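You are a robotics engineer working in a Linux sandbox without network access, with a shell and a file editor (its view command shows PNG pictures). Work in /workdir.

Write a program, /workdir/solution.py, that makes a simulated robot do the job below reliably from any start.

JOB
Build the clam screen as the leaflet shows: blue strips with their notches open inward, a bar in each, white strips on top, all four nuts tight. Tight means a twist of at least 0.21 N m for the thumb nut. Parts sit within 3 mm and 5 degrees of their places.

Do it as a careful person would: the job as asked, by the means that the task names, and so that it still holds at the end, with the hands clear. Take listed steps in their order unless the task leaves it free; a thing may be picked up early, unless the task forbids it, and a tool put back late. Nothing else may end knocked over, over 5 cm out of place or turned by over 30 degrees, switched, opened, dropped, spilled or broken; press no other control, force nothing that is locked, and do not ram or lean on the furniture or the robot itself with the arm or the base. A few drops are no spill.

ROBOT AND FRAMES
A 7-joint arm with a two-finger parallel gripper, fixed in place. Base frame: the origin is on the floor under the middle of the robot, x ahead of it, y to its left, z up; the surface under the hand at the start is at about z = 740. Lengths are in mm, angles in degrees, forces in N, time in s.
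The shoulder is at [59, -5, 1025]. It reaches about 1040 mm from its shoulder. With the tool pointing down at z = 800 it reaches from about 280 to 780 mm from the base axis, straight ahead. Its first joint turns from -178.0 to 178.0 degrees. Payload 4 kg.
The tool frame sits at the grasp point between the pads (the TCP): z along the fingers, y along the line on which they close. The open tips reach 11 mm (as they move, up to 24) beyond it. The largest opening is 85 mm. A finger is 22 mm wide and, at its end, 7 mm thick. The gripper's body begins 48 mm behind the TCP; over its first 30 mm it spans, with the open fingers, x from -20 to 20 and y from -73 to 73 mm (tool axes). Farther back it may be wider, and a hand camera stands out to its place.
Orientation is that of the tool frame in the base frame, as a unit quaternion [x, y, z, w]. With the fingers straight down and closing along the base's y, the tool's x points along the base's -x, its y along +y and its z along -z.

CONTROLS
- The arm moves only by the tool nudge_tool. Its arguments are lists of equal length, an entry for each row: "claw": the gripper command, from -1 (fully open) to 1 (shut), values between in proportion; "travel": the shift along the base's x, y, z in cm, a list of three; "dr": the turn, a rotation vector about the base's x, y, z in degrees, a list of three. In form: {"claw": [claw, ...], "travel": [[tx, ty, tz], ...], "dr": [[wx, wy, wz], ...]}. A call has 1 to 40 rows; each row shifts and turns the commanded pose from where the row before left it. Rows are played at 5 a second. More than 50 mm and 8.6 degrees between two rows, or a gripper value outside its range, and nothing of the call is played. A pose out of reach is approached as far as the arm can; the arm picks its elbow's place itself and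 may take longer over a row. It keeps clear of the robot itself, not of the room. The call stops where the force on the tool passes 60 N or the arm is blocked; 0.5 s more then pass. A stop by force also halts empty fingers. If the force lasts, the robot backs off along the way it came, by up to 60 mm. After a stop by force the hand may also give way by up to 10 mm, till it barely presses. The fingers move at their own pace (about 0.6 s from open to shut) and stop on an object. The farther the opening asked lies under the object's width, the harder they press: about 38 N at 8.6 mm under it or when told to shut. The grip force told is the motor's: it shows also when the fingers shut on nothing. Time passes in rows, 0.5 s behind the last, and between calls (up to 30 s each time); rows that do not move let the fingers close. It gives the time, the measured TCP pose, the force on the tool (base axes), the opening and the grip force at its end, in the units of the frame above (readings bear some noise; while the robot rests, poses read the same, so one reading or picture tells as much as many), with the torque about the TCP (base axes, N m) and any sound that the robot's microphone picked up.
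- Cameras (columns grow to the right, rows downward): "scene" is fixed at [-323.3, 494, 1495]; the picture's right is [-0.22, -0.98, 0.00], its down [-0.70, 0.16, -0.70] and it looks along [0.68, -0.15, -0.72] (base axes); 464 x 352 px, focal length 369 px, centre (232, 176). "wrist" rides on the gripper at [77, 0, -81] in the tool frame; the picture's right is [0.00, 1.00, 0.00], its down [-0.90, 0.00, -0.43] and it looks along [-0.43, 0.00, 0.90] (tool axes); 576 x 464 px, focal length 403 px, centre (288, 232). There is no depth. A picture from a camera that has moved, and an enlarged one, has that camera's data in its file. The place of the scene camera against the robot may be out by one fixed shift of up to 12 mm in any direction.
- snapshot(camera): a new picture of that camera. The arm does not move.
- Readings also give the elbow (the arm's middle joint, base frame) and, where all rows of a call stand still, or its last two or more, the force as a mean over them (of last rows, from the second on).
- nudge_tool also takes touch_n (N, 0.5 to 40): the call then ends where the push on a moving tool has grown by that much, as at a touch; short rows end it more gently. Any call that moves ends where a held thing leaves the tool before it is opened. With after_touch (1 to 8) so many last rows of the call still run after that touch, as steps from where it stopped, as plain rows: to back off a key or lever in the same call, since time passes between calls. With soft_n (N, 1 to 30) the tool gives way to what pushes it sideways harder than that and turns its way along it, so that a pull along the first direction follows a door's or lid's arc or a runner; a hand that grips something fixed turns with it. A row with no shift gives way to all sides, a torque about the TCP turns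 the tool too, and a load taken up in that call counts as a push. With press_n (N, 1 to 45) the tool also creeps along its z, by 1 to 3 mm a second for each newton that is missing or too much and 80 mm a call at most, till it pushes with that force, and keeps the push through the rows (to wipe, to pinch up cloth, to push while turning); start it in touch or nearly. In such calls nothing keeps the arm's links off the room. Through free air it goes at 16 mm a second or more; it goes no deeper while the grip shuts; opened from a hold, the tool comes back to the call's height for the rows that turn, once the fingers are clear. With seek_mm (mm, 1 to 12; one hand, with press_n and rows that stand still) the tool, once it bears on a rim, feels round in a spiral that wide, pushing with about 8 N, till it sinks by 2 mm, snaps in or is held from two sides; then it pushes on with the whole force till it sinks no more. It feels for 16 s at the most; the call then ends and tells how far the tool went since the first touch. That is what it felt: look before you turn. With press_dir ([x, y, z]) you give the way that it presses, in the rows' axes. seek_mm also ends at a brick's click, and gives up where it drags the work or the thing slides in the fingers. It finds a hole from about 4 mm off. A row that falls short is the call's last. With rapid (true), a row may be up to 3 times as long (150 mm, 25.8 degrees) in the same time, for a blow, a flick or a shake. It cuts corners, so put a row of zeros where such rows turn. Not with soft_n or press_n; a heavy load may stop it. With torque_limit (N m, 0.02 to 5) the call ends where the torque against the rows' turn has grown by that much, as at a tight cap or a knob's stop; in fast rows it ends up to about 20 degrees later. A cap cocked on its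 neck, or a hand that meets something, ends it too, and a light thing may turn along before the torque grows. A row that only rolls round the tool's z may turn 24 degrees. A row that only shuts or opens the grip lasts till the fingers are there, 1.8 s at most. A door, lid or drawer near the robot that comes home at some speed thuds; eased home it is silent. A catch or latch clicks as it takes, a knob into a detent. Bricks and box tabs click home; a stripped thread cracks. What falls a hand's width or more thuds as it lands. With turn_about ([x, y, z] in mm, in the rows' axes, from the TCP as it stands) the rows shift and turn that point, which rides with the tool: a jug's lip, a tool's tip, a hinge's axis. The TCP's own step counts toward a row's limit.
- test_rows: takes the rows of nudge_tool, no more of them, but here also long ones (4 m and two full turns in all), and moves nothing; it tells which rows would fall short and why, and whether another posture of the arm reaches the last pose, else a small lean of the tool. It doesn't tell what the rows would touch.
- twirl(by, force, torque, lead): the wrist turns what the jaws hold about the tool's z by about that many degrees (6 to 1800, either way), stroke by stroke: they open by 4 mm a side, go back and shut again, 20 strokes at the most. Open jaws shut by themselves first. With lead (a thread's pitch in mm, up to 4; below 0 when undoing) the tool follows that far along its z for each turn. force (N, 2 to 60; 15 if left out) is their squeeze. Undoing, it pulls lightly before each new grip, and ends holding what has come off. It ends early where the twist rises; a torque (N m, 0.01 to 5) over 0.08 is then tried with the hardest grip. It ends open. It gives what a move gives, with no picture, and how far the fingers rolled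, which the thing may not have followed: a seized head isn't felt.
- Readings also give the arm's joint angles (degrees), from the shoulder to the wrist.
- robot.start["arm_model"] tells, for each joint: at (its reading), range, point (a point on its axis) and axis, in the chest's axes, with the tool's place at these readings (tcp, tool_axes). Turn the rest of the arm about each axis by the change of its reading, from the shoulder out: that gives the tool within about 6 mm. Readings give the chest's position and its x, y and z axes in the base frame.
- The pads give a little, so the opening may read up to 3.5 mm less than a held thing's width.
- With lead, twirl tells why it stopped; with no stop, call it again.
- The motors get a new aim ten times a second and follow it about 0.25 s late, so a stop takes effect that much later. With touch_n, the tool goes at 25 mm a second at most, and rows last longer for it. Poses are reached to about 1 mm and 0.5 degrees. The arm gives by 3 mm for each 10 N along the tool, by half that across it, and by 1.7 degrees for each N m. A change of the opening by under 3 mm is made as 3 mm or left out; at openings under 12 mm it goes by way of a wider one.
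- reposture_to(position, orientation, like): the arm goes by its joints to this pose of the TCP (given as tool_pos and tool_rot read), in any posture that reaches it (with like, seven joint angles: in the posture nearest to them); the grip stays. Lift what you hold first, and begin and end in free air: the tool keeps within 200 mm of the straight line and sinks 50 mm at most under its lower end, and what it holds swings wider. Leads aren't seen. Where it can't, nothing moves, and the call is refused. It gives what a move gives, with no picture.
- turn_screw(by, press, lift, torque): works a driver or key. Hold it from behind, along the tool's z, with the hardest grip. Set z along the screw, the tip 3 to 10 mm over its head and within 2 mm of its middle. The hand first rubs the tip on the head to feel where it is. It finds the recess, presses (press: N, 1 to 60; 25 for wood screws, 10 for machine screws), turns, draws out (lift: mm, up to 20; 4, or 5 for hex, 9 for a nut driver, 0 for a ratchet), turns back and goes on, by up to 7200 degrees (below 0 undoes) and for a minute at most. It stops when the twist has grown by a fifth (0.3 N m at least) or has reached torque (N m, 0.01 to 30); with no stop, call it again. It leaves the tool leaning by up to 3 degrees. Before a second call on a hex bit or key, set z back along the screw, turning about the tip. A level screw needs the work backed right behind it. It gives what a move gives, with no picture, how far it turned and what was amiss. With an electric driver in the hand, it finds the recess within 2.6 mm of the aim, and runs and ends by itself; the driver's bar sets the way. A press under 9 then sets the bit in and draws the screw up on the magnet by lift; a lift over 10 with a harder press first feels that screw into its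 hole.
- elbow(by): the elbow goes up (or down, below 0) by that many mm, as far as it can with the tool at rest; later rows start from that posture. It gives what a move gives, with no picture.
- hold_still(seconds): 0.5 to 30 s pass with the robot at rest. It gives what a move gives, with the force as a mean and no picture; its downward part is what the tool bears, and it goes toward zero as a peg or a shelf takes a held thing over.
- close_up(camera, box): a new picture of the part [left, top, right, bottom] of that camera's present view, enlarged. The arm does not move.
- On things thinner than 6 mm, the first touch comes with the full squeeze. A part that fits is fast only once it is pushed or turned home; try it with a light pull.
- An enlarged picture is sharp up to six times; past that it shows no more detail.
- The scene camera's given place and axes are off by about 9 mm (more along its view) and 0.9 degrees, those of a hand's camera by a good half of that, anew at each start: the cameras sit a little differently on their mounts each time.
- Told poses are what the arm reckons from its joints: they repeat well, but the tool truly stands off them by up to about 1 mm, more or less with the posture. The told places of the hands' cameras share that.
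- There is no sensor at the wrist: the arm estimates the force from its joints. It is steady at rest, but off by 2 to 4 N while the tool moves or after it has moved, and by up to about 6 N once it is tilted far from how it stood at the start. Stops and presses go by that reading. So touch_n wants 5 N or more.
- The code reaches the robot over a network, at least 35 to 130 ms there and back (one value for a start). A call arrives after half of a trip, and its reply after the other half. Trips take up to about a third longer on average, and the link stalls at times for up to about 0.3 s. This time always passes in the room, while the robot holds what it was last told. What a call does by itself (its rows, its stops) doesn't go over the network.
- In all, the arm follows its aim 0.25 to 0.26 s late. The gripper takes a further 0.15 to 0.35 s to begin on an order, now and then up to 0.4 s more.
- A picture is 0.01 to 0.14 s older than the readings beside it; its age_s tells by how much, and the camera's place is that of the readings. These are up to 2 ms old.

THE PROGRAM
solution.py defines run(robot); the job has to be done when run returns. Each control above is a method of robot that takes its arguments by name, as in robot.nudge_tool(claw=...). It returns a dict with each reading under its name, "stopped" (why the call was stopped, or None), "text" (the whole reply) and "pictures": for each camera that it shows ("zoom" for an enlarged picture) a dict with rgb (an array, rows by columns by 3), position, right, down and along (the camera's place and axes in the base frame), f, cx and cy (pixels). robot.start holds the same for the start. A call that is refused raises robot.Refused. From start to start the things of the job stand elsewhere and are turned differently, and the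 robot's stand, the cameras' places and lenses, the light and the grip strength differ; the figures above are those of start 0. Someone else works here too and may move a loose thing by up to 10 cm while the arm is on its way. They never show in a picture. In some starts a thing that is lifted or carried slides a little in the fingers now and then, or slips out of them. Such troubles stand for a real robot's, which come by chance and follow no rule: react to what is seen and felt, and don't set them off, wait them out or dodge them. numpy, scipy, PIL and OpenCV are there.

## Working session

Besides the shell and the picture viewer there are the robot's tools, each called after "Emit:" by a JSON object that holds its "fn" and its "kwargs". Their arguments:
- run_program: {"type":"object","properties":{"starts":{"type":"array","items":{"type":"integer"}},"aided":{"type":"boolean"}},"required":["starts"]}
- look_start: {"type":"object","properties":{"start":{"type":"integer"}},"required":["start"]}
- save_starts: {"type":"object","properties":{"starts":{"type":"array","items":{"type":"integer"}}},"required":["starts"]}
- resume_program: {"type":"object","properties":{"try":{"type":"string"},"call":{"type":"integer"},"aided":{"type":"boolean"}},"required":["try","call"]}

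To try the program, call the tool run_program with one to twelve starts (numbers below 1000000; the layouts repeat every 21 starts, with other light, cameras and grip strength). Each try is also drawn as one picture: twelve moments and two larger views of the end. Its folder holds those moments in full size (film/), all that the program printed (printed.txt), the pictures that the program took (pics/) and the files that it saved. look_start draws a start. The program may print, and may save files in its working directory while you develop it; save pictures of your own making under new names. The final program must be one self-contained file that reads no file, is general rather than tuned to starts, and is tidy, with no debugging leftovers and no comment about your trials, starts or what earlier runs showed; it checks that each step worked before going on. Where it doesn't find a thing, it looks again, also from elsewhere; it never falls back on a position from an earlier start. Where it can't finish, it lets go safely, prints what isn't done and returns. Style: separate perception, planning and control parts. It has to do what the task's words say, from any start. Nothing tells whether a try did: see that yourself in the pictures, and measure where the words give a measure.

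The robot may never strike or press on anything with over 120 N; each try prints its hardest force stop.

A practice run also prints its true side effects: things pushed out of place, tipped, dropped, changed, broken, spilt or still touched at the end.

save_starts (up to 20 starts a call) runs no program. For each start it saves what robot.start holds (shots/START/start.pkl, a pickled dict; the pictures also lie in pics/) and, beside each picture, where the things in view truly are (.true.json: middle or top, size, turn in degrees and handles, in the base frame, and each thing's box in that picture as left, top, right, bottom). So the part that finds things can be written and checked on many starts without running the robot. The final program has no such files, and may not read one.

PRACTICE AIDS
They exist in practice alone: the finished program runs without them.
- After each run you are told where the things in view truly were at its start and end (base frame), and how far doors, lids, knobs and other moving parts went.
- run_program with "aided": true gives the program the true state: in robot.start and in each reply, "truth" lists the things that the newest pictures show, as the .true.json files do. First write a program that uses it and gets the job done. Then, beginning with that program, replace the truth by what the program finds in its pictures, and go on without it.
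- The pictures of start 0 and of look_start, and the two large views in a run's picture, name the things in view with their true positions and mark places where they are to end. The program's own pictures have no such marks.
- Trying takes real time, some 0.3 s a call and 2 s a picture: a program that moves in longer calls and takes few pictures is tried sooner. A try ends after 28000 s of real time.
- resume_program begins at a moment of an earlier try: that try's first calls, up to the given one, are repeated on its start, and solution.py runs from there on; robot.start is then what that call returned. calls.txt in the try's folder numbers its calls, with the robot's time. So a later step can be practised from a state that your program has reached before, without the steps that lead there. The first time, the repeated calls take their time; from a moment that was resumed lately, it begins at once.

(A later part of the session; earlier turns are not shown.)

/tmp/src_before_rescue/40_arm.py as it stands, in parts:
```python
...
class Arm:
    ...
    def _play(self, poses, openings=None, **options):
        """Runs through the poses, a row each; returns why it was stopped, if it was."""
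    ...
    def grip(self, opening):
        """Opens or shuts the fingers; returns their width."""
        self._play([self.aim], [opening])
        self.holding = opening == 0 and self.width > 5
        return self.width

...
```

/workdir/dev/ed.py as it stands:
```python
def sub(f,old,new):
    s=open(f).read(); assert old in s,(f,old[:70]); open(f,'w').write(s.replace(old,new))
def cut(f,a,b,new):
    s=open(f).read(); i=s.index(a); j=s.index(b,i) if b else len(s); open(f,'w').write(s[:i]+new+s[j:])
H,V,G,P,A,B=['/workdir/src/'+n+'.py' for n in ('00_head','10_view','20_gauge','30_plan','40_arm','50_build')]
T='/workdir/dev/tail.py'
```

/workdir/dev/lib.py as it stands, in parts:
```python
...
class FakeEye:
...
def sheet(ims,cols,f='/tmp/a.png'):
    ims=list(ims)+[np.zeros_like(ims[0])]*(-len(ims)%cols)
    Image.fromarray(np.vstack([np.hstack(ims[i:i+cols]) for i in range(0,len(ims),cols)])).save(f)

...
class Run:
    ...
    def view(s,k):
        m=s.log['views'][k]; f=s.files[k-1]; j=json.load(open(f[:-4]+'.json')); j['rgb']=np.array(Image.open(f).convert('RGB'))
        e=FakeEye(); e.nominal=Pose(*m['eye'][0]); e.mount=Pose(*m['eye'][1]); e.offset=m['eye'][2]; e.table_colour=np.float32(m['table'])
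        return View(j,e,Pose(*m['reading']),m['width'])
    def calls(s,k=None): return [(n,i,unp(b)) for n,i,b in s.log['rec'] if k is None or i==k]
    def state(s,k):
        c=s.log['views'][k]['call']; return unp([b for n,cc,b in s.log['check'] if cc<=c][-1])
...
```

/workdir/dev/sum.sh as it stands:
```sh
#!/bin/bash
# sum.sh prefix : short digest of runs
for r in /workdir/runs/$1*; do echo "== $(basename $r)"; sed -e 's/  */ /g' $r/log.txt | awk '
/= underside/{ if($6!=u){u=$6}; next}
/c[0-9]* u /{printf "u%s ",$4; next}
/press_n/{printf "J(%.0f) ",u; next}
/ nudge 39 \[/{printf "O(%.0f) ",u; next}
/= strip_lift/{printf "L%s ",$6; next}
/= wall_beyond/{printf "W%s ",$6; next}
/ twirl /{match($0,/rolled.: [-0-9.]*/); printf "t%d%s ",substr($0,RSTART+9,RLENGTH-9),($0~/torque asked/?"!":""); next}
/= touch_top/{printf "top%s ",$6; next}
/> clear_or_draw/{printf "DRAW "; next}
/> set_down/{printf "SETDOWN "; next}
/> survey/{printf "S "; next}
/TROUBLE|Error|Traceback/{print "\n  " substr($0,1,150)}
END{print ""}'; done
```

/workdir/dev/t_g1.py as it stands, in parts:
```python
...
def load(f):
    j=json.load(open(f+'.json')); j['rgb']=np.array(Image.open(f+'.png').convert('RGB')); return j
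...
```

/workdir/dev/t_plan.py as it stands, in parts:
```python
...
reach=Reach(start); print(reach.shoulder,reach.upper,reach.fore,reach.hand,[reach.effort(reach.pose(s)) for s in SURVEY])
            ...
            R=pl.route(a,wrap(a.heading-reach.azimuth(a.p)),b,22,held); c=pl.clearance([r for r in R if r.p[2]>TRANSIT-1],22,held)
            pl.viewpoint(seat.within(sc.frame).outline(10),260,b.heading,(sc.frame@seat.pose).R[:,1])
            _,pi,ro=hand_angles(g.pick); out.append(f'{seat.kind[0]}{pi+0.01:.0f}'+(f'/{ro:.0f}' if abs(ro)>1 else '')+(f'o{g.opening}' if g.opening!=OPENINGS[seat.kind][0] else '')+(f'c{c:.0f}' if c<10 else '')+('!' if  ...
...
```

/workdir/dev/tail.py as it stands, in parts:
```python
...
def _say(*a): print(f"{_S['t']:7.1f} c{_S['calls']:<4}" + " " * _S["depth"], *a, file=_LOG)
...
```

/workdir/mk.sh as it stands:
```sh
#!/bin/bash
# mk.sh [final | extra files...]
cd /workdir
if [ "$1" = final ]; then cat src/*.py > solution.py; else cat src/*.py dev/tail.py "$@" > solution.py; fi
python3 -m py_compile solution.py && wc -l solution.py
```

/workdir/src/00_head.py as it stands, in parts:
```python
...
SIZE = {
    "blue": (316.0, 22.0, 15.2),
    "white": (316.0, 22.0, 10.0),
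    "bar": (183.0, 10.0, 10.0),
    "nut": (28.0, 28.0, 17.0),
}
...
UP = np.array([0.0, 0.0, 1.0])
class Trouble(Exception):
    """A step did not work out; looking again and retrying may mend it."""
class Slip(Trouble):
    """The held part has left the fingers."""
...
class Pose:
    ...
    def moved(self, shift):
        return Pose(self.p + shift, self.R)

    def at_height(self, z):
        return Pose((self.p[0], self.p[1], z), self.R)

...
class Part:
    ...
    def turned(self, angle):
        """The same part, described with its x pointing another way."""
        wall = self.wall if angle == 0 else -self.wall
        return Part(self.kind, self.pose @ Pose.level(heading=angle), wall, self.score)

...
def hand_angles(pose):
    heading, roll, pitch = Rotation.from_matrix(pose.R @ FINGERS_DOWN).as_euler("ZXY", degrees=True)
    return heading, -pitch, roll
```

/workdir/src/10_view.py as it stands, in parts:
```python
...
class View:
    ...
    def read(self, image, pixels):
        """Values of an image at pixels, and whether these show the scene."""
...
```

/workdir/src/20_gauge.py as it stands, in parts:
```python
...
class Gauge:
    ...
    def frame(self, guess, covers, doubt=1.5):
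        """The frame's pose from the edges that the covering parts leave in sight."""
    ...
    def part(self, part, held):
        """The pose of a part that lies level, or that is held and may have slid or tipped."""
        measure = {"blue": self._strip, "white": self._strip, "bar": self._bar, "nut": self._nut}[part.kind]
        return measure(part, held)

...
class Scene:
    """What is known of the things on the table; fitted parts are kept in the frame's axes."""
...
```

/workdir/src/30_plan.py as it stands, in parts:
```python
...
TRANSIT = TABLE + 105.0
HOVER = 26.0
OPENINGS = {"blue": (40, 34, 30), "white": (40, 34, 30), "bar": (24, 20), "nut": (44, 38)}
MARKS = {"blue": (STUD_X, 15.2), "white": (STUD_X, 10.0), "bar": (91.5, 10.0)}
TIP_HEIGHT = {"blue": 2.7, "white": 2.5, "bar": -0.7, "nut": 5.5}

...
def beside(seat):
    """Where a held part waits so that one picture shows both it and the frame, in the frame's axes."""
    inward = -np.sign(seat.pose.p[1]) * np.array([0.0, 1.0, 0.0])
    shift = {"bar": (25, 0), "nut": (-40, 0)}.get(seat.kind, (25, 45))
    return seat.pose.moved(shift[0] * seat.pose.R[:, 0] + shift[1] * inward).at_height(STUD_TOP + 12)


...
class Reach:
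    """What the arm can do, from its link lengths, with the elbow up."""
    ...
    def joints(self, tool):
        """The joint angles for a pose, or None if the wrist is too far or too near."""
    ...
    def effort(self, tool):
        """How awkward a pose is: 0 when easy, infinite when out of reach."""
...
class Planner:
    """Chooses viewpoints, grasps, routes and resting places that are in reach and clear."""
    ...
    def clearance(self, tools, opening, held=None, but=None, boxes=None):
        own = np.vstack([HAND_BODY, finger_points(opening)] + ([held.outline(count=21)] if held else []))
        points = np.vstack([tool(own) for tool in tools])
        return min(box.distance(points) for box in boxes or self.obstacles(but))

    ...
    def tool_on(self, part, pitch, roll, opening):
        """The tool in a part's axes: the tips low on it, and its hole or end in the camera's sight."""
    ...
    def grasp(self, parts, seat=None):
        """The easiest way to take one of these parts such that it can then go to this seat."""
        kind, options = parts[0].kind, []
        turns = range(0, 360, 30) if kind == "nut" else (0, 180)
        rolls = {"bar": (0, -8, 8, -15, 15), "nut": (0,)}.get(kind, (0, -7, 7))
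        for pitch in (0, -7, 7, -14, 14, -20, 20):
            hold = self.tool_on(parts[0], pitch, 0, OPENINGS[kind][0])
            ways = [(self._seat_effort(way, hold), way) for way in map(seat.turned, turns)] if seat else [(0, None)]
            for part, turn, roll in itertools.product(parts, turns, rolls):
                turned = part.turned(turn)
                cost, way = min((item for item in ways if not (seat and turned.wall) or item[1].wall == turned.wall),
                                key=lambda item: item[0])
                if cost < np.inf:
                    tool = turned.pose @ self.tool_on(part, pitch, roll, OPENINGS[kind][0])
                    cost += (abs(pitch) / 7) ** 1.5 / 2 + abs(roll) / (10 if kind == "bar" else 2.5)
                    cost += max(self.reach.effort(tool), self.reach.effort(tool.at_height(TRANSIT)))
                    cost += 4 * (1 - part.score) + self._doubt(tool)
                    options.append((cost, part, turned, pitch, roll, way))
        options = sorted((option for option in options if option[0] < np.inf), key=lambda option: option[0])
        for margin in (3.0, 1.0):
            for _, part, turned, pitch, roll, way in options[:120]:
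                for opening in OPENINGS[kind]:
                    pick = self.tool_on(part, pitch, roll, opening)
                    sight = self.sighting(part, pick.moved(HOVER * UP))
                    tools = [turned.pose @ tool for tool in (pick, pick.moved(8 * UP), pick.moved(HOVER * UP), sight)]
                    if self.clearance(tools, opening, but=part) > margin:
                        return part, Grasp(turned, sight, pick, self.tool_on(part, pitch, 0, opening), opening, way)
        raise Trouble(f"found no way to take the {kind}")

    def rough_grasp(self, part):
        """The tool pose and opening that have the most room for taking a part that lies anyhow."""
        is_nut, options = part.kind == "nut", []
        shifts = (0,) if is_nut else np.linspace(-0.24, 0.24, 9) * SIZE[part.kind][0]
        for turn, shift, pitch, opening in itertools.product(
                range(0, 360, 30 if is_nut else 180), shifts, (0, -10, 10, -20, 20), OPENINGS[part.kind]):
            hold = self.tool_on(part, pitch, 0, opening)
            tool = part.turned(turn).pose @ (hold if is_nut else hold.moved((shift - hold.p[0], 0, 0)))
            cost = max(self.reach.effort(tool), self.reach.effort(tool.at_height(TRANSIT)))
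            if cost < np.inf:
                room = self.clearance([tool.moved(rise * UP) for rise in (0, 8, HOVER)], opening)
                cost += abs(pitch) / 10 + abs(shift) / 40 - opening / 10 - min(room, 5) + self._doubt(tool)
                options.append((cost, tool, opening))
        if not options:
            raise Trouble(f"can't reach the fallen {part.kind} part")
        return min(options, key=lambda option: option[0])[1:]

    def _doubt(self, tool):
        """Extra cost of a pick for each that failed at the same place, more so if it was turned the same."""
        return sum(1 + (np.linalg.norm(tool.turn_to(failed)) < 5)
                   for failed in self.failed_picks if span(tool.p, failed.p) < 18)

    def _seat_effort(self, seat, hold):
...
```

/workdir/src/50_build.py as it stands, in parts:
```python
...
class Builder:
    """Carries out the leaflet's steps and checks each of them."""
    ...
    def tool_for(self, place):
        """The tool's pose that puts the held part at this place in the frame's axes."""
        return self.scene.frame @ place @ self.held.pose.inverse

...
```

View /workdir/runs/024_start22/film.png

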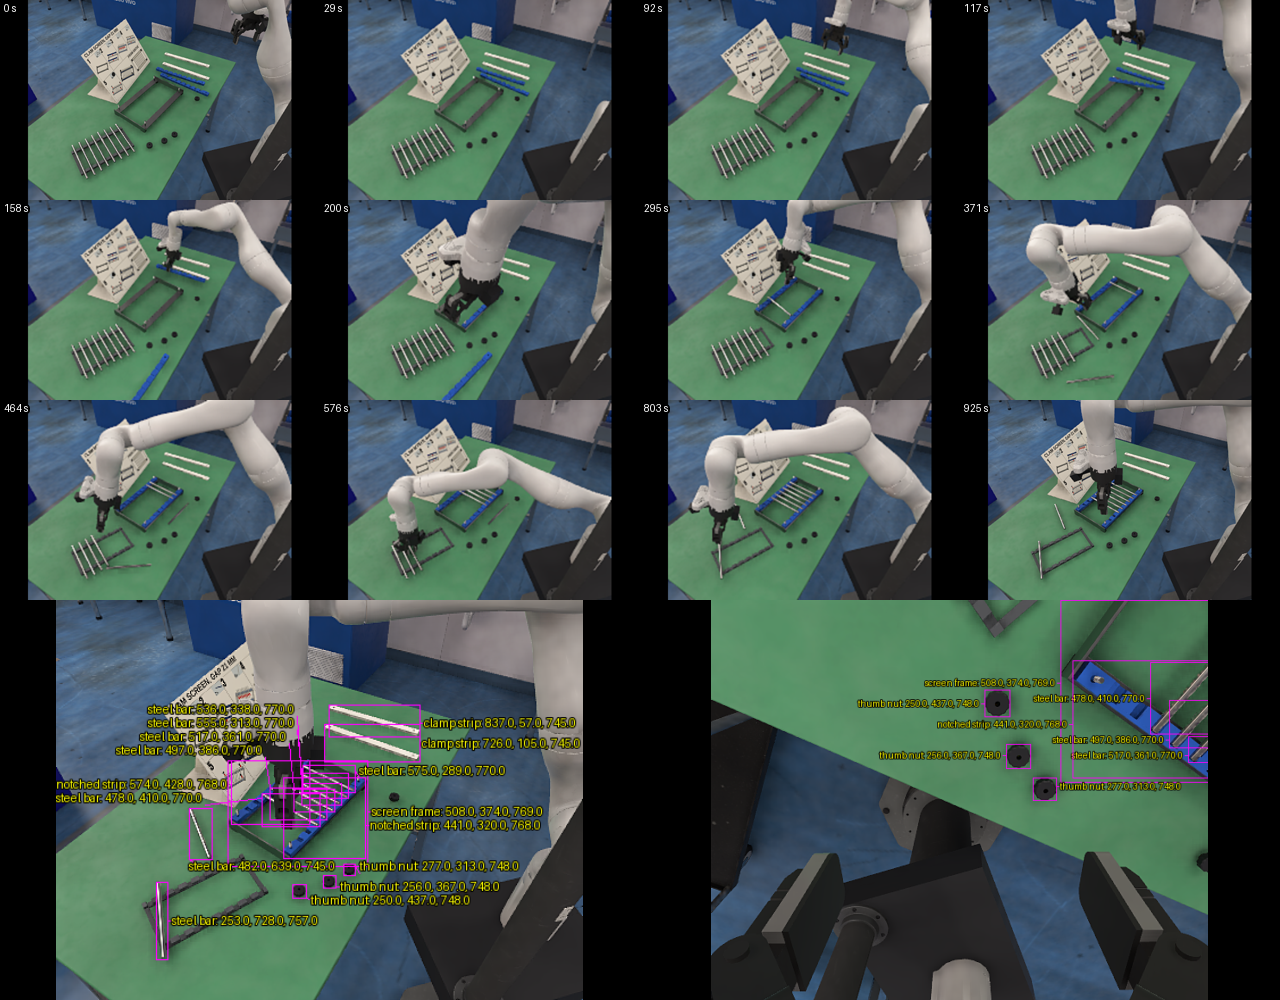

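```bash
cd /workdir && cat > /tmp/e2.py <<'EOF'
exec(open('/workdir/dev/ed.py').read())
sub(P, '''TIP_HEIGHT = {''', '''PITCHES = (0, -7, 7, -14, 14, -20, 20)
ROLLS = {"blue": (0, -7, 7), "white": (0, -7, 7), "bar": (0, -8, 8, -15, 15), "nut": (0,)}
TIP_HEIGHT = {''')
sub(P, '''        rolls = {"bar": (0, -8, 8, -15, 15), "nut": (0,)}.get(kind, (0, -7, 7))
        for pitch in (0, -7, 7, -14, 14, -20, 20):
''', '''        for pitch in PITCHES:
''')
sub(P, "itertools.product(parts, turns, rolls)", "itertools.product(parts, turns, ROLLS[kind])")
cut(P, '    def rough_grasp(self', '    def _doubt', '''    def rough_grasp(self, part):
        """The tool pose and opening that have the most room for taking a part that lies anyhow."""
        kind, options = part.kind, []
        turns = range(0, 360, 30) if kind == "nut" else (0, 180)
        shifts = (0,) if kind == "nut" else np.linspace(-0.24, 0.24, 9) * SIZE[kind][0]
        for pitch, roll, opening in itertools.product(PITCHES, ROLLS[kind], OPENINGS[kind]):
            hold = self.tool_on(part, pitch, roll, opening)
            for turn, shift in itertools.product(turns, shifts):
                tool = part.turned(turn).pose @ (hold if kind == "nut" else hold.moved((shift - hold.p[0], 0, 0)))
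                cost = max(self.reach.effort(tool), self.reach.effort(tool.at_height(TRANSIT))) + self._doubt(tool)
                options.append((cost + abs(pitch) / 10 + abs(roll) / 5 + abs(shift) / 40 - opening / 10, tool, opening))
        options = sorted((option for option in options if option[0] < np.inf), key=lambda option: option[0])
        if not options:
            raise Trouble(f"can't reach the fallen {kind} part")

        def total(option):
            cost, tool, opening = option
            return cost - min(5, self.clearance([tool.moved(rise * UP) for rise in (0, 8, HOVER)], opening))

        return min(options[:250], key=total)[1:]

''')
sub('/workdir/dev/t_plan.py', "(sc.frame@seat.pose).R[:,1])", "[(sc.frame@seat.pose).R[:,1]])")
EOF
python3 /tmp/e2.py
cat > /tmp/t1.py <<'EOF'
exec(open('/workdir/dev/lib.py').read())
r=Run('024_start22'); st=r.state(111); start=pickle.load(open('shots/22/start.pkl','rb')) if glob.glob('shots/22/start.pkl') else pickle.load(open('shots/0/start.pkl','rb'))
sc=Scene(); sc.__dict__.update(st['scene']); reach=Reach(start); reach.__dict__.update(st['reach']); pl=Planner(sc,FakeEye(),reach)
p=[a for n,i,a in r.calls(109) if n=='tri'][0][0][1]; t=time.process_time(); tool,o=pl.rough_grasp(p); print(tool.p,hand_angles(tool),o,time.process_time()-t)
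EOF
python3 /tmp/t1.py
cat > /tmp/x8.py <<'EOF'

_lu = Builder.line_up; _DROP = dict(n=0, done=set())
_seats = seats
def seats(): return [s for s in _seats() if s.kind != "bar"]
def _line_up(self):
    key = len(self.todo)
    if key not in _DROP["done"] and self.held.kind != "blue":
        _DROP["done"].add(key); arm = self.arm; _DROP["n"] += 1
        route = self.planner.route(arm.aim, arm.joints[6], self.tool_for(beside(self.seat)), arm.width, self.held)
        r = (5, 4, 3, 6, 4, 5, 6)[_DROP["n"] % 7]; route = (route + route[-1:] * 9)[:r + 1]
        arm._play(route, [0] * (r - 2) + [arm.width + 14] * 3); arm.grip(0); _say("EXP drop", self.held.kind, r)
        raise Slip("test drop")
    _lu(self)
Builder.line_up = _line_up
EOF
./mk.sh /tmp/x8.py
```

```text
[253.41 724.57 776.11] (np.float64(3.875000000000001), np.float64(-0.0), np.float64(14.999999999999996)) 24 0.51812178
1952 solution.py
```

Emit:
{"fn": "run_program", "kwargs": {"starts": [48,59], "aided": true}}

```text
start 48: the program ran to its end; ended at 361 s after 153 calls; force stops 0; side effects: none; picture: runs/025_start48/film.png
truly, at the start (base frame, mm): screen frame middle [614.0, 460.0, 769.0], turned -60.0 degrees; steel bar middle [198.0, 666.0, 750.0], turned -28.0 degrees; steel bar middle [224.0, 650.0, 750.0], turned -28.0 degrees; steel bar middle [251.0, 637.0, 750.0], turned -28.0 degrees; steel bar middle [279.0, 626.0, 750.0], turned -28.0 degrees; steel bar middle [306.0, 613.0, 750.0], turned -28.0 degrees; steel bar middle [331.0, 597.0, 750.0], turned -28.0 degrees; steel bar middle [357.0, 580.0, 750.0], turned -28.0 degrees; steel bar middle [384.0, 568.0, 750.0], turned -28.0 degrees; notched strip middle [727.0, 266.0, 748.0], turned 46.0 degrees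; clamp strip middle [874.0, 229.0, 745.0], turned 44.0 degrees; notched strip middle [837.0, 259.0, 748.0], turned -135.0 degrees; clamp strip middle [899.0, 155.0, 745.0], turned 41.0 degrees; thumb nut middle [482.0, 320.0, 748.0], turned -93.0 degrees; thumb nut middle [558.0, 264.0, 748.0], turned -56.0 degrees; thumb nut middle [556.0, 184.0, 748.0], turned 130.0 degrees
truly, at the end (base frame, mm): screen frame middle [614.0, 460.0, 769.0], turned -60.0 degrees; steel bar middle [198.0, 666.0, 750.0], turned -28.0 degrees; steel bar middle [224.0, 650.0, 750.0], turned -28.0 degrees; steel bar middle [251.0, 637.0, 750.0], turned -28.0 degrees; steel bar middle [279.0, 626.0, 750.0], turned -28.0 degrees; steel bar middle [306.0, 613.0, 750.0], turned -28.0 degrees; steel bar middle [331.0, 597.0, 750.0], turned -28.0 degrees; steel bar middle [357.0, 580.0, 750.0], turned -28.0 degrees; steel bar middle [384.0, 568.0, 750.0], turned -28.0 degrees; notched strip middle [727.0, 266.0, 748.0], turned 46.0 degrees; clamp strip middle [874.0, 229.0, 745.0], turned 44.0 degrees; notched strip middle [837.0, 259.0, 748.0], turned -135.0 degrees; clamp strip middle [899.0, 155.0, 745.0], turned 41.0 degrees; thumb nut middle [730.0, 50.0, 748.0], turned -116.0 degrees; thumb nut middle [680.0, 100.0, 748.0], turned -77.0 degrees; thumb nut middle [331.0, 451.0, 748.0], turned 37.0 degrees
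Not finished: can't bring the frame within reach. Still to fit: blue, blue, white, white, nut, nut, nut, nut.
troubles: 7

start 59: the program ran to its end; ended at 1748 s after 483 calls; force stops 0; side effects: none; picture: runs/025_start59/film.png
truly, at the start (base frame, mm): screen frame middle [540.0, 457.0, 769.0], turned -33.0 degrees; steel bar middle [193.0, 728.0, 750.0], turned -33.0 degrees; steel bar middle [216.0, 709.0, 750.0], turned -33.0 degrees; steel bar middle [242.0, 693.0, 750.0], turned -33.0 degrees; steel bar middle [269.0, 680.0, 750.0], turned -33.0 degrees; steel bar middle [294.0, 664.0, 750.0], turned -33.0 degrees; steel bar middle [318.0, 645.0, 750.0], turned -33.0 degrees; steel bar middle [342.0, 626.0, 750.0], turned -33.0 degrees; steel bar middle [368.0, 611.0, 750.0], turned -33.0 degrees; notched strip middle [640.0, 249.0, 748.0], turned 47.0 degrees; clamp strip middle [745.0, 181.0, 745.0], turned 45.0 degrees; notched strip middle [696.0, 217.0, 748.0], turned 51.0 degrees; clamp strip middle [805.0, 58.0, 745.0], turned -163.0 degrees; thumb nut middle [249.0, 511.0, 748.0], turned 52.0 degrees; thumb nut middle [333.0, 372.0, 748.0], turned 10.0 degrees; thumb nut middle [188.0, 533.0, 748.0], turned 21.0 degrees
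truly, at the end (base frame, mm): screen frame middle [504.0, 413.0, 769.0], turned -47.0 degrees; steel bar middle [193.0, 728.0, 750.0], turned -33.0 degrees; steel bar middle [216.0, 709.0, 750.0], turned -33.0 degrees; steel bar middle [242.0, 693.0, 750.0], turned -33.0 degrees; steel bar middle [269.0, 680.0, 750.0], turned -33.0 degrees; steel bar middle [294.0, 664.0, 750.0], turned -33.0 degrees; steel bar middle [318.0, 645.0, 750.0], turned -33.0 degrees; steel bar middle [342.0, 626.0, 750.0], turned -33.0 degrees; steel bar middle [368.0, 611.0, 750.0], turned -33.0 degrees; notched strip middle [442.0, 355.0, 780.0], turned 133.0 degrees; clamp strip middle [745.0, 181.0, 745.0], turned 45.0 degrees; notched strip middle [696.0, 217.0, 748.0], turned 51.0 degrees; clamp strip middle [805.0, 58.0, 745.0], turned -163.0 degrees; thumb nut middle [249.0, 511.0, 748.0], turned 52.0 degrees; thumb nut middle [333.0, 372.0, 748.0], turned 10.0 degrees; thumb nut middle [188.0, 533.0, 748.0], turned 21.0 degrees
Not finished: the blue strip binds on the studs. Still to fit: blue, blue, white, white, nut, nut, nut, nut.
troubles: 12
```

```bash
cd /workdir && dev/sum.sh 025 | cut -c1-400; grep -n "frame_move\|> pick\|> set_down\|TROUBLE\|> clear_or\|nuts\|> look_for\|stranger\|triang" runs/025_start48/log.txt | sed -e 's/  */ /g' | cut -c1-260
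```

```text
== 025_start48
S DRAW 
   65.7 c37 !! TROUBLE frame_move pic17 found no place for the frame within reach
DRAW 
   93.2 c39 !! TROUBLE frame_move pic18 found no place for the frame within reach
DRAW 
   98.3 c41 !! TROUBLE frame_move pic19 found no place for the frame within reach
DRAW 
   103.6 c43 !! TROUBLE frame_move pic20 found no place for the frame within reach
DRAW 
   108.7 c45 !! TROUBLE frame_move pic21 found no place for the frame within reach
DRAW 
   113.9 c47 !! TROUBLE frame_move pic22 found no place for the frame within reach
DRAW 
   119.2 c49 !! TROUBLE frame_move pic23 found no place for the frame within reach
DRAW SETDOWN DRAW SETDOWN DRAW SETDOWN DRAW SETDOWN DRAW SETDOWN DRAW SETDOWN DRAW SETDOWN DRAW SETDOWN DRAW SETDOWN DRAW SETDOWN 
== 025_start59
S DRAW u27.9 L24.49 top21.30 J(28) top4.40 J(28) top21.10 J(28) top4.30 J(28) top21.00 J(28) top4.50 J(28) top21.00 J(28) top4.30 J(28) top21.20 J(28) top4.20 J(28) 
   267.7 c95 !! TROUBLE check_strip pic25 the blue strip binds on the studs
u27.9 L19.04 top21.20 J(28) top4.40 J(28) top21.20 J(28) top4.40 J(28) top21.10 J(28) top4.20 J(28) top21.20 J(28) top4.40 J(28) top21.10 J(28) top4.10 J(28) 
   402.8 c130 !! TROUBLE check_strip pic27 the blue strip binds on the studs
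u27.9 L19.04 top21.10 J(28) top4.30 J(28) top20.90 J(28) top4.30 J(28) top21.10 J(28) top4.40 J(28) top21.00 J(28) top4.40 J(28) top21.10 J(28) top4.10 J(28) 
   536.2 c165 !! TROUBLE check_strip pic29 the blue strip binds on the studs
u27.9 L18.97 top21.00 J(28) top4.40 J(28) top20.90 J(28) top4.20 J(28) top21.00 J(28) top4.40 J(28) top21.00 J(28) top4.40 J(28) top21.10 J(28) top4.30 J(28) 
   670.2 c200 !! TROUBLE check_strip pic31 the blue strip binds on the studs
u27.9 L19.16 top20.90 J(28) top4.30 J(28) top21.20 J(28) top4.30 J(28) top21.10 J(28) top4.40 J(28) top21.00 J(28) top4.40 J(28) top21.20 J(28) top4.40 J(28) 
   804.3 c235 !! TROUBLE check_strip pic33 the blue strip binds on the studs
u27.9 L18.94 top21.00 J(28) top4.30 J(28) top21.10 J(28) top4.30 J(28) top21.10 J(28) top4.50 J(28) top21.00 J(28) top4.40 J(28) top21.00 J(28) top4.20 J(28) 
   938.4 c270 !! TROUBLE check_strip pic35 the blue strip binds on the studs
u27.9 L19.01 top21.10 J(28) top4.40 J(28) top20.80 J(28) top4.30 J(28) top21.00 J(28) top4.50 J(28) top21.00 J(28) top4.60 J(28) top21.00 J(28) top4.50 J(28) 
   1073.0 c305 !! TROUBLE check_strip pic37 the blue strip binds on the studs
u27.9 L19.19 top20.80 J(28) top4.40 J(28) top21.20 J(28) top4.60 J(28) top21.00 J(28) top4.40 J(28) top21.10 J(28) top4.30 J(28) top21.00 J(28) top4.50 J(28) 
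   1207.1 c340 !! TROUBLE check_strip pic39 the blue strip binds on the studs
u27.9 L18.91 top20.90 J(28) top4.40 J(28) top20.90 J(28) top4.50 J(28) top21.00 J(28) top4.30 J(28) top20.90 J(28) top4.50 J(28) top20.90 J(28) top4.50 J(28) 
   1341.8 c375 !! TROUBLE check_strip pic41 the blue strip binds on the studs
u27.9 L19.16 top21.00 J(28) top4.40 J(28) top21.00 J(28) top4.30 J(28) top21.20 J(28) top4.40 J(28) top20.90 J(28) top4.50 J(28) top20.90 J(28) top4.50 J(28) 
   1475.4 c410 !! TROUBLE check_strip pic43 the blue strip binds on the studs
u27.9 L19.23 top20.90 J(28) top4.40 J(28) top20.90 J(28) top4.40 J(28) top20.90 J(28) top4.30 J(28) top21.00 J(28) top4.30 J(28) top21.00 J(28) top4.60 J(28) 
   1609.2 c445 !! TROUBLE check_strip pic45 the blue strip binds on the studs
u27.9 L19.15 top20.90 J(28) top4.50 J(28) top21.00 J(28) top4.40 J(28) top21.00 J(28) top4.40 J(28) top21.10 J(28) top4.30 J(28) top21.10 J(28) top4.40 J(28) 
   1743.3 c480 !! TROUBLE check_strip pic47 the blue strip binds on the studs

37: 65.7 c37 nuts [array([559.19, 263.35, 740. ]), array([482.94, 320.1 , 740. ]), array([556.19, 183.6 , 740. ]), array([473.69, 246.85, 740. ])]
39: 65.7 c37 > clear_or_draw
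40: 65.7 c37 !! TROUBLE frame_move pic17 found no place for the frame within reach
47: 93.2 c39 > clear_or_draw
48: 93.2 c39 !! TROUBLE frame_move pic18 found no place for the frame within reach
55: 98.3 c41 > clear_or_draw
56: 98.3 c41 !! TROUBLE frame_move pic19 found no place for the frame within reach
63: 103.6 c43 > clear_or_draw
64: 103.6 c43 !! TROUBLE frame_move pic20 found no place for the frame within reach
71: 108.7 c45 > clear_or_draw
72: 108.7 c45 !! TROUBLE frame_move pic21 found no place for the frame within reach
79: 113.9 c47 > clear_or_draw
80: 113.9 c47 !! TROUBLE frame_move pic22 found no place for the frame within reach
87: 119.2 c49 > clear_or_draw
88: 119.2 c49 !! TROUBLE frame_move pic23 found no place for the frame within reach
95: 124.5 c51 > clear_or_draw
96: 124.5 c51 = frame_move pic24 [[526.18 356.04 740. 134.31 0. 0. ],[nut[559.19 263.35 740. 0. 0. 0. ]w0,nut[482.94 320.1 740. 0. 0. 0. ]w0,nut[556.19 183.6 740. 0. 0. 0. ]w0,nut[473.69 246.85 740. 0. 0. 0. ]w0]]
97: 124.5 c51 > look_for nut[559.19 263.35 740. 0. 0. 0. ]w0
99: 130.7 c53 > pick [nut[557.43 263.91 740. 0. 0. 0. ]w0] None
107: 138.6 c58 > set_down [526.18 356.04 740. 134.31 0. 0. ]
112: 149.4 c61 > clear_or_draw
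113: 149.4 c61 = frame_move pic26 [[526.18 356.04 740. 134.31 0. 0. ],[nut[555.93 183.91 740. 0. 0. 0. ]w0,nut[483.43 321.16 740. 0. 0. 0. ]w0,nut[472.68 246.41 740. 0. 0. 0. ]w0]]
114: 149.4 c61 > look_for nut[555.93 183.91 740. 0. 0. 0. ]w0
116: 155.6 c63 > pick [nut[556.07 184.56 740. 0. 0. 0. ]w0] None
124: 163.5 c68 > set_down [526.18 356.04 740. 134.31 0. 0. ]
129: 176.3 c71 > clear_or_draw
130: 176.3 c71 = frame_move pic28 [[526.18 356.04 740. 134.31 0. 0. ],[nut[483.32 321.31 740. 0. 0. 0. ]w0,nut[474.32 247.81 740. 0. 0. 0. ]w0]]
131: 176.3 c71 > look_for nut[483.32 321.31 740. 0. 0. 0. ]w0
133: 184.0 c73 > pick [nut[482.36 319.83 740. 0. 0. 0. ]w0] None
141: 191.6 c78 > set_down [526.18 356.04 740. 134.31 0. 0. ]
146: 202.5 c81 > clear_or_draw
147: 202.5 c81 = frame_move pic30 [[526.18 356.04 740. 134.31 0. 0. ],[nut[473.11 247.08 740. 0. 0. 0. ]w0]]
148: 202.5 c81 > look_for nut[473.11 247.08 740. 0. 0. 0. ]w0
150: 208.5 c83 > pick [nut[473.96 246.82 740. 0. 0. 0. ]w0] None
158: 216.3 c88 > set_down [526.18 356.04 740. 134.31 0. 0. ]
163: 226.9 c91 > clear_or_draw
164: 226.9 c91 = frame_move pic32 [[526.18 356.04 740. 134.31 0. 0. ],[nut[330. 450. 740. 59.03 0. 0. ]w0]]
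165: 226.9 c91 > look_for nut[330. 450. 740. 59.03 0. 0. ]w0
167: 231.6 c93 > pick [nut[330.8 449.39 740. 0. 0. 0. ]w0] None
175: 239.3 c98 > set_down [526.18 356.04 740. 134.31 0. 0. ]
180: 248.9 c101 > clear_or_draw
181: 248.9 c101 = frame_move pic34 [[526.18 356.04 740. 134.31 0. 0. ],[nut[330. 450. 740. 59.03 0. 0. ]w0]]
182: 248.9 c101 > look_for nut[330. 450. 740. 59.03 0. 0. ]w0
184: 254.1 c103 > pick [nut[330.54 449.56 740. 0. 0. 0. ]w0] None
192: 261.7 c108 > set_down [526.18 356.04 740. 134.31 0. 0. ]
197: 271.3 c111 > clear_or_draw
198: 271.3 c111 = frame_move pic36 [[526.18 356.04 740. 134.31 0. 0. ],[nut[330. 450. 740. 59.03 0. 0. ]w0]]
199: 271.3 c111 > look_for nut[330. 450. 740. 59.03 0. 0. ]w0
201: 276.0 c113 > pick [nut[330.92 449.92 740. 0. 0. 0. ]w0] None
209: 283.7 c118 > set_down [526.18 356.04 740. 134.31 0. 0. ]
214: 293.3 c121 > clear_or_draw
215: 293.3 c121 = frame_move pic38 [[526.18 356.04 740. 134.31 0. 0. ],[nut[330. 450. 740. 59.03 0. 0. ]w0]]
216: 293.3 c121 > look_for nut[330. 450. 740. 59.03 0. 0. ]w0
218: 297.9 c123 > pick [nut[330.47 449.69 740. 0. 0. 0. ]w0] None
226: 305.5 c128 > set_down [526.18 356.04 740. 134.31 0. 0. ]
231: 315.0 c131 > clear_or_draw
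232: 315.0 c131 = frame_move pic40 [[526.18 356.04 740. 134.31 0. 0. ],[nut[330. 450. 740. 59.03 0. 0. ]w0]]
233: 315.0 c131 > look_for nut[330. 450. 740. 59.03 0. 0. ]w0
235: 319.7 c133 > pick [nut[330.29 450.6 740. 0. 0. 0. ]w0] None
243: 327.3 c138 > set_down [526.18 356.04 740. 134.31 0. 0. ]
248: 336.9 c141 > clear_or_draw
249: 336.9 c141 = frame_move pic42 [[526.18 356.04 740. 134.31 0. 0. ],[nut[330. 450. 740. 59.03 0. 0. ]w0]]
250: 336.9 c141 > look_for nut[330. 450. 740. 59.03 0. 0. ]w0
252: 341.5 c143 > pick [nut[330.76 450.46 740. 0. 0. 0. ]w0] None
260: 349.1 c148 > set_down [526.18 356.04 740. 134.31 0. 0. ]
```

```bash
cd /workdir && n=$(grep -n "> line_up" runs/025_start59/log.txt | head -1 | cut -d: -f1); sed -n "$((n-14)),$((n+110))p" runs/025_start59/log.txt | sed -e 's/  */ /g' -e "s/{'touch_n': \([0-9.]*\)}/T\1/" -e 's/stopped in row \([0-9]*\): the force on the tool changed.*/TOUCH\1/' -e 's/ q \[[^]]*\]//' | cut -c1-170
```

```text
 105.4 c46 = frame pic19 [501.11 411.28 740. 133.04 0. 0. ]
 105.4 c46 > find blue[ 0. 85. 20. 0. 0. 0.]w1
 105.4 c46 = grasp pic19 [blue[641.28 249.6 740. 47.75 0. 0. ]w0,pick[67.45 0. 24.97][-0. -0. 0.] o40]
 105.4 c46 > look_for blue[641.28 249.6 740. 47.75 0. 0. ]w0
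 109.4 c47 . nudge 11 [587.9, 271.8, 956.6] F [0.4, 1.0, 1.0] w 85.1 
 109.4 c48 = wall_side pic20 1
 109.4 c48 > pick [blue[639.89 249. 740. 47.75 0. 0. ]w1] blue[ 0. 85. 20. 0. 0. 0.]w1
 109.4 c48 = grasp pic20 [blue[639.89 249. 740. 47.75 0. 0. ]w1,pick[67.45 0. 24.97][-0. -0. 0.] o40]
 109.4 c48 > close_on pick[67.45 0. 24.97][-0. -0. 0.] o40
 113.4 c49 . nudge 15 [685.7, 300.2, 790.2] F [0.9, -1.5, -0.2] w 40.0 
 113.4 c50 = part pic21 [639.92 248.41 739.85 47.63 -0. 0. ]
 115.1 c51 . nudge 5 T8.0 [685.6, 298.6, 764.6] F [1.4, -1.2, 1.5] w 40.0 
 116.2 c52 . nudge 1 [685.6, 298.5, 764.4] F [1.6, -0.6, 1.5] w 22.1 
 117.8 c53 . nudge 5 [685.5, 298.4, 788.7] F [0.6, -1.0, -0.3] w 22.1 
 117.8 c53 > line_up
 121.8 c54 . nudge 17 [408.3, 451.7, 834.0] F [-0.4, -0.2, -0.8] w 22.1 
 121.8 c55 = part pic22 [454.59 402.12 807.4 132.74 -0.9 0.07]
 121.8 c55 = gauge_held pic22 None
 121.8 c55 grip [68.3 0.43 25.64] [-0.03 -0.65 -0.04]
 121.8 c55 = frame pic22 [500.28 410.81 740. 133.07 0. 0. ]
 121.8 c55 > seat_strip
 121.8 c55 > hover 61.50
 123.6 c56 . nudge 6 [390.8, 402.6, 827.3] F [0.7, 0.1, -0.7] w 22.1 
 123.6 c56 = underside pic22 61.79
 123.6 c56 = underside pic22 61.79
 125.6 c57 . nudge 7 T7 [391.2, 402.5, 815.4] F [-0.2, 0.1, -1.3] w 22.1 
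 125.6 c58 = part pic23 [438.05 353. 789.97 133.16 0.14 0.2 ]
 125.6 c58 = gauge_held pic23 None
 125.6 c58 grip [68.25 0.43 25.49] [-0.03 -0.63 -0.13]
 125.6 c58 = work_down pic23 True
 125.6 c58 = underside pic23 50.13
 125.6 c58 = underside pic23 50.13
 127.7 c59 . nudge 7 T7 [391.2, 403.2, 801.3] F [0.6, 0.2, 1.4] w 22.1 
 127.7 c60 = part pic24 [438.6 353.14 776.93 133.13 0.71 0.21]
 127.7 c60 = gauge_held pic24 None
 127.7 c60 grip [68.12 0.47 25.3 ] [-0.05 -0.34 -0.19]
 127.7 c60 = work_down pic24 True
 127.7 c60 = underside pic24 36.94
 129.5 c61 . nudge 5 T10 [391.7, 403.2, 792.3] F [1.5, 0.1, 1.4] w 22.1 TOUCH5
 129.5 c61 = underside pic24 27.89
 129.5 c61 > let_go 36
 130.6 c62 . nudge 1 [391.7, 403.1, 792.3] F [1.4, 0.1, 0.7] w 36.4 
 130.6 c62 > check_strip blue[ 0. 85. 20. 0. 0. 0.]w1
 130.6 c62 u 27.9
 133.8 c63 . nudge 13 [362.3, 340.0, 1018.5] F [1.4, 0.3, 1.0] w 84.8 
 136.7 c64 . repos 0 {'position': [362.7004980075503, 340.77752083093196, 1018.5408203258334], 'like': [55.196754111008815, 13.965097555528898, 0.0, 97.65459275357087, -1
 136.7 c65 = frame pic25 [498.2 409.21 740. 132.91 0. 0. ]
 136.7 c65 = strip_lift pic25 24.49
 136.7 c65 > press_home blue[435.95 351.34 760. 132.91 0. 0. ]w1 0
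 144.4 c66 . nudge 35 [518.1, 263.0, 843.5] F [-0.2, -0.5, -0.9] w 0.0 
 146.8 c67 . nudge 13 T14 [518.2, 262.7, 819.5] F [0.4, 0.2, 0.9] w 0.0 TOUCH9
 146.8 c67 = touch_top pic25 21.30
 150.8 c68 . nudge 17 {'press_n': 8, 'press_dir': [0, 0, -1]} [518.2, 262.9, 819.3] F [-1.9, -0.8, 7.6] w 0.0 
 157.0 c69 . nudge 28 [353.7, 439.9, 840.9] F [0.5, 0.4, -0.3] w 0.0 
 160.2 c70 . nudge 12 T14 [353.3, 439.1, 802.6] F [-0.2, -0.2, 1.1] w 0.0 TOUCH12
 160.2 c70 = touch_top pic25 4.40
 164.1 c71 . nudge 17 {'press_n': 8, 'press_dir': [0, 0, -1]} [353.5, 439.9, 802.4] F [-2.0, -1.0, 7.9] w 0.0 
 164.1 c71 > press_home blue[435.95 351.34 760. 132.91 0. 0. ]w1 90
 170.3 c72 . nudge 28 [518.7, 262.0, 840.7] F [0.5, -1.2, -0.6] w 0.0 
 172.6 c73 . nudge 12 T14 [518.3, 262.2, 819.3] F [-0.3, 0.1, 0.9] w 0.0 TOUCH8
 172.6 c73 = touch_top pic25 21.10
 176.5 c74 . nudge 17 {'press_n': 8, 'press_dir': [0, 0, -1]} [519.3, 262.7, 819.2] F [-1.2, 0.3, 6.4] w 0.0 
 182.7 c75 . nudge 28 [352.4, 440.0, 840.5] F [1.2, -0.3, 0.5] w 0.0 
 185.8 c76 . nudge 12 T14 [352.2, 439.8, 802.5] F [0.2, -0.1, 1.6] w 0.0 TOUCH12
 185.8 c76 = touch_top pic25 4.30
 189.8 c77 . nudge 17 {'press_n': 8, 'press_dir': [0, 0, -1]} [353.0, 440.8, 802.3] F [-0.1, 0.1, 6.8] w 0.0 
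 189.8 c77 > press_home blue[435.95 351.34 760. 132.91 0. 0. ]w1 45
 196.0 c78 . nudge 28 [518.2, 261.6, 841.8] F [1.2, 1.4, 0.7] w 0.0 
 198.4 c79 . nudge 13 T14 [517.4, 261.5, 819.2] F [0.0, -0.3, 2.5] w 0.0 TOUCH9
 198.4 c79 = touch_top pic25 21.00
 202.4 c80 . nudge 17 {'press_n': 8, 'press_dir': [0, 0, -1]} [518.9, 261.9, 819.0] F [0.0, 0.3, 7.7] w 0.0 
 208.5 c81 . nudge 28 [352.4, 439.9, 841.8] F [0.7, 0.0, -0.9] w 0.0 
 211.9 c82 . nudge 13 T14 [352.6, 440.2, 802.7] F [0.2, -0.2, 1.2] w 0.0 TOUCH13
 211.9 c82 = touch_top pic25 4.50
 215.8 c83 . nudge 17 {'press_n': 8, 'press_dir': [0, 0, -1]} [352.7, 440.3, 802.5] F [-0.9, -2.4, 7.9] w 0.0 
 215.8 c83 > press_home blue[435.95 351.34 760. 132.91 0. 0. ]w1 135
 222.2 c84 . nudge 29 [518.7, 262.0, 840.5] F [0.7, -0.2, 0.2] w 0.0 
 224.5 c85 . nudge 12 T14 [518.0, 261.9, 819.2] F [-0.3, 0.8, 2.1] w 0.0 TOUCH9
 224.5 c85 = touch_top pic25 21.00
 228.5 c86 . nudge 17 {'press_n': 8, 'press_dir': [0, 0, -1]} [518.1, 262.0, 819.0] F [-1.8, 0.0, 8.3] w 0.0 
 234.6 c87 . nudge 28 [353.4, 440.1, 842.3] F [-0.6, -1.0, 1.2] w 0.0 
 238.0 c88 . nudge 13 T14 [353.3, 439.8, 802.5] F [1.3, -0.3, 1.2] w 0.0 TOUCH13
 238.0 c88 = touch_top pic25 4.30
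 241.9 c89 . nudge 17 {'press_n': 8, 'press_dir': [0, 0, -1]} [353.9, 441.7, 802.3] F [0.9, 0.2, 6.5] w 0.0 
 241.9 c89 > press_home blue[435.95 351.34 760. 132.91 0. 0. ]w1 0
 248.1 c90 . nudge 28 [517.8, 260.8, 840.4] F [0.9, -0.1, -0.3] w 0.0 
 250.4 c91 . nudge 12 T14 [517.4, 262.1, 819.4] F [1.0, -0.8, 1.0] w 0.0 TOUCH9
 250.4 c91 = touch_top pic25 21.20
 254.4 c92 . nudge 17 {'press_n': 8, 'press_dir': [0, 0, -1]} [517.8, 262.2, 819.3] F [-1.8, -0.3, 7.3] w 0.0 
 260.5 c93 . nudge 28 [353.7, 439.4, 840.3] F [0.1, 1.3, 0.1] w 0.0 
 263.7 c94 . nudge 12 T14 [353.3, 438.9, 802.4] F [-0.1, -0.1, 0.8] w 0.0 TOUCH12
 263.7 c94 = touch_top pic25 4.20
 267.7 c95 . nudge 17 {'press_n': 8, 'press_dir': [0, 0, -1]} [353.6, 439.3, 802.2] F [-1.5, -2.8, 9.1] w 0.0 
 267.7 c95 !! TROUBLE check_strip pic25 the blue strip binds on the studs
 267.7 c95 > recover the blue strip binds on the studs
 269.6 c96 . nudge 1 [353.5, 439.3, 802.7] F [-0.3, -0.3, 0.5] w 12.0 
 269.6 c96 > fit 1
 269.6 c96 > find_frame
 269.6 c96 > spot_frame
 273.4 c97 . nudge 15 [468.5, 358.5, 1137.3] F [1.0, 1.2, 1.0] w 85.1 
 273.4 c98 = frame pic26 [500.73 411.7 740. 133.04 0. 0. ]
 273.4 c98 > check_strip blue[ 0. 85. 20. 0. 0. 0.]w1
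 273.4 c98 u 27.9
 275.3 c99 . nudge 5 [462.5, 375.8, 1028.0] F [0.4, 0.5, -0.2] w 85.1 
 275.3 c100 = frame pic27 [500.55 411.9 740. 133.06 0. 0. ]
 275.3 c100 = strip_lift pic27 19.04
 275.3 c100 > press_home blue[438.45 353.86 760. 133.06 0. 0. ]w1 0
 279.4 c101 . nudge 16 [521.7, 265.4, 844.9] F [0.4, -1.3, 0.5] w 0.0 
 281.9 c102 . nudge 13 T14 [521.6, 265.8, 819.4] F [0.4, -0.7, 2.3] w 0.0 TOUCH10
 281.9 c102 = touch_top pic27 21.20
 285.8 c103 . nudge 17 {'press_n': 8, 'press_dir': [0, 0, -1]} [521.8, 265.8, 819.3] F [-1.0, -1.6, 8.5] w 0.0 
 292.0 c104 . nudge 28 [355.4, 442.2, 841.5] F [1.4, -0.8, 0.5] w 0.0 
 295.4 c105 . nudge 13 T14 [355.2, 442.2, 802.6] F [0.1, 0.1, 1.6] w 0.0 TOUCH13
 295.4 c105 = touch_top pic27 4.40
 299.4 c106 . nudge 17 {'press_n': 8, 'press_dir': [0, 0, -1]} [355.4, 442.3, 802.5] F [-1.6, -1.0, 9.3] w 0.0 
 299.4 c106 > press_home blue[438.45 353.86 760. 133.06 0. 0. ]w1 90
 305.7 c107 . nudge 29 [521.3, 264.6, 839.9] F [-0.1, 0.6, -0.7] w 0.0 
 308.0 c108 . nudge 12 T14 [521.1, 265.0, 819.4] F [-0.3, -0.3, -0.3] w 0.0 TOUCH9
 308.0 c108 = touch_top pic27 21.20
 312.0 c109 . nudge 17 {'press_n': 8, 'press_dir': [0, 0, -1]} [523.0, 266.3, 819.2] F [-0.4, 0.4, 7.4] w 0.0 
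 318.2 c110 . nudge 28 [354.5, 441.4, 840.3] F [1.2, -0.6, -0.2] w 0.0 
 321.3 c111 . nudge 12 T14 [354.2, 440.7, 802.6] F [0.6, 1.2, 1.8] w 0.0 TOUCH12
 321.3 c111 = touch_top pic27 4.40
 325.2 c112 . nudge 17 {'press_n': 8, 'press_dir': [0, 0, -1]} [355.5, 442.5, 802.4] F [1.3, 0.7, 6.8] w 0.0 
 325.2 c112 > press_home blue[438.45 353.86 760. 133.06 0. 0. ]w1 45
```

```bash
cd /workdir && cat > /tmp/t2.py <<'EOF'
exec(open('/workdir/dev/lib.py').read())
r=Run('025_start59')
ims=[]
for k in (22,23,24,25,27,26):
    v=r.view(k); ims.append(v.rgb.astype(np.uint8))
sheet(ims,3)
EOF
python3 /tmp/t2.py; sed -n '36,62p' runs/025_start59/log.txt | sed -e 's/  */ /g' -e 's/ q \[[^]]*\]//'| cut -c1-200
```

```text
 64.0 c37 leaflet [723.06 509.49 740. 46.63 0. 0. ] [('bar', 0.93), ('bar', 0.93), ('bar', 0.92), ('bar', 0.92), ('bar', 0.92), ('bar', 0.92), ('bar', 0.92), ('bar', 0.92), ('blue', 0.88), ('blue', 0.
 64.0 c37 nuts [array([248.23, 514.04, 740. ]), array([188.23, 535.79, 740. ]), array([332.73, 375.29, 740. ]), array([373.73, 307.79, 740. ])]
 64.0 c37 > fit 0
 64.0 c37 > clear_or_draw
 64.0 c37 = frame_move pic17 [[500.19 409.13 740. 132.31 0. 0. ],[]]
 64.0 c37 > find_frame
 64.0 c37 > spot_frame
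 89.0 c38 . nudge 16 [510.5, 407.6, 1059.9] F [1.3, 0.6, 1.3] w 85.1 
 89.0 c39 = frame pic18 [540.39 457.29 740. 147.31 0. 0. ]
 93.3 c40 . nudge 15 [494.7, 385.3, 810.0] F [0.2, -0.3, -0.1] w 45.9 
 95.9 c41 . nudge 10 {'touch_n': 8.0} [494.5, 385.3, 769.9] F [-0.4, 0.1, 1.3] w 45.9 
 97.6 c42 . nudge 1 [494.5, 385.1, 770.2] F [-2.0, -1.8, 1.1] w 29.7 
 100.3 c43 . nudge 11 [437.2, 352.9, 770.2] F [1.1, 1.0, -0.2] w 29.7 
 101.9 c44 . nudge 1 [437.2, 352.6, 770.1] F [0.6, 0.3, -0.2] w 46.5 
 101.9 c44 > find_frame
 101.9 c44 > spot_frame
 105.4 c45 . nudge 15 [454.4, 371.6, 1142.6] F [1.2, -0.3, 0.1] w 85.1 
 105.4 c46 = frame pic19 [501.11 411.28 740. 133.04 0. 0. ]
 105.4 c46 > find blue[ 0. 85. 20. 0. 0. 0.]w1
 105.4 c46 = grasp pic19 [blue[641.28 249.6 740. 47.75 0. 0. ]w0,pick[67.45 0. 24.97][-0. -0. 0.] o40]
 105.4 c46 > look_for blue[641.28 249.6 740. 47.75 0. 0. ]w0
 109.4 c47 . nudge 11 [587.9, 271.8, 956.6] F [0.4, 1.0, 1.0] w 85.1 
 109.4 c48 = wall_side pic20 1
 109.4 c48 > pick [blue[639.89 249. 740. 47.75 0. 0. ]w1] blue[ 0. 85. 20. 0. 0. 0.]w1
 109.4 c48 = grasp pic20 [blue[639.89 249. 740. 47.75 0. 0. ]w1,pick[67.45 0. 24.97][-0. -0. 0.] o40]
 109.4 c48 > close_on pick[67.45 0. 24.97][-0. -0. 0.] o40
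 113.4 c49 . nudge 15 [685.7, 300.2, 790.2] F [0.9, -1.5, -0.2] w 40.0 
```

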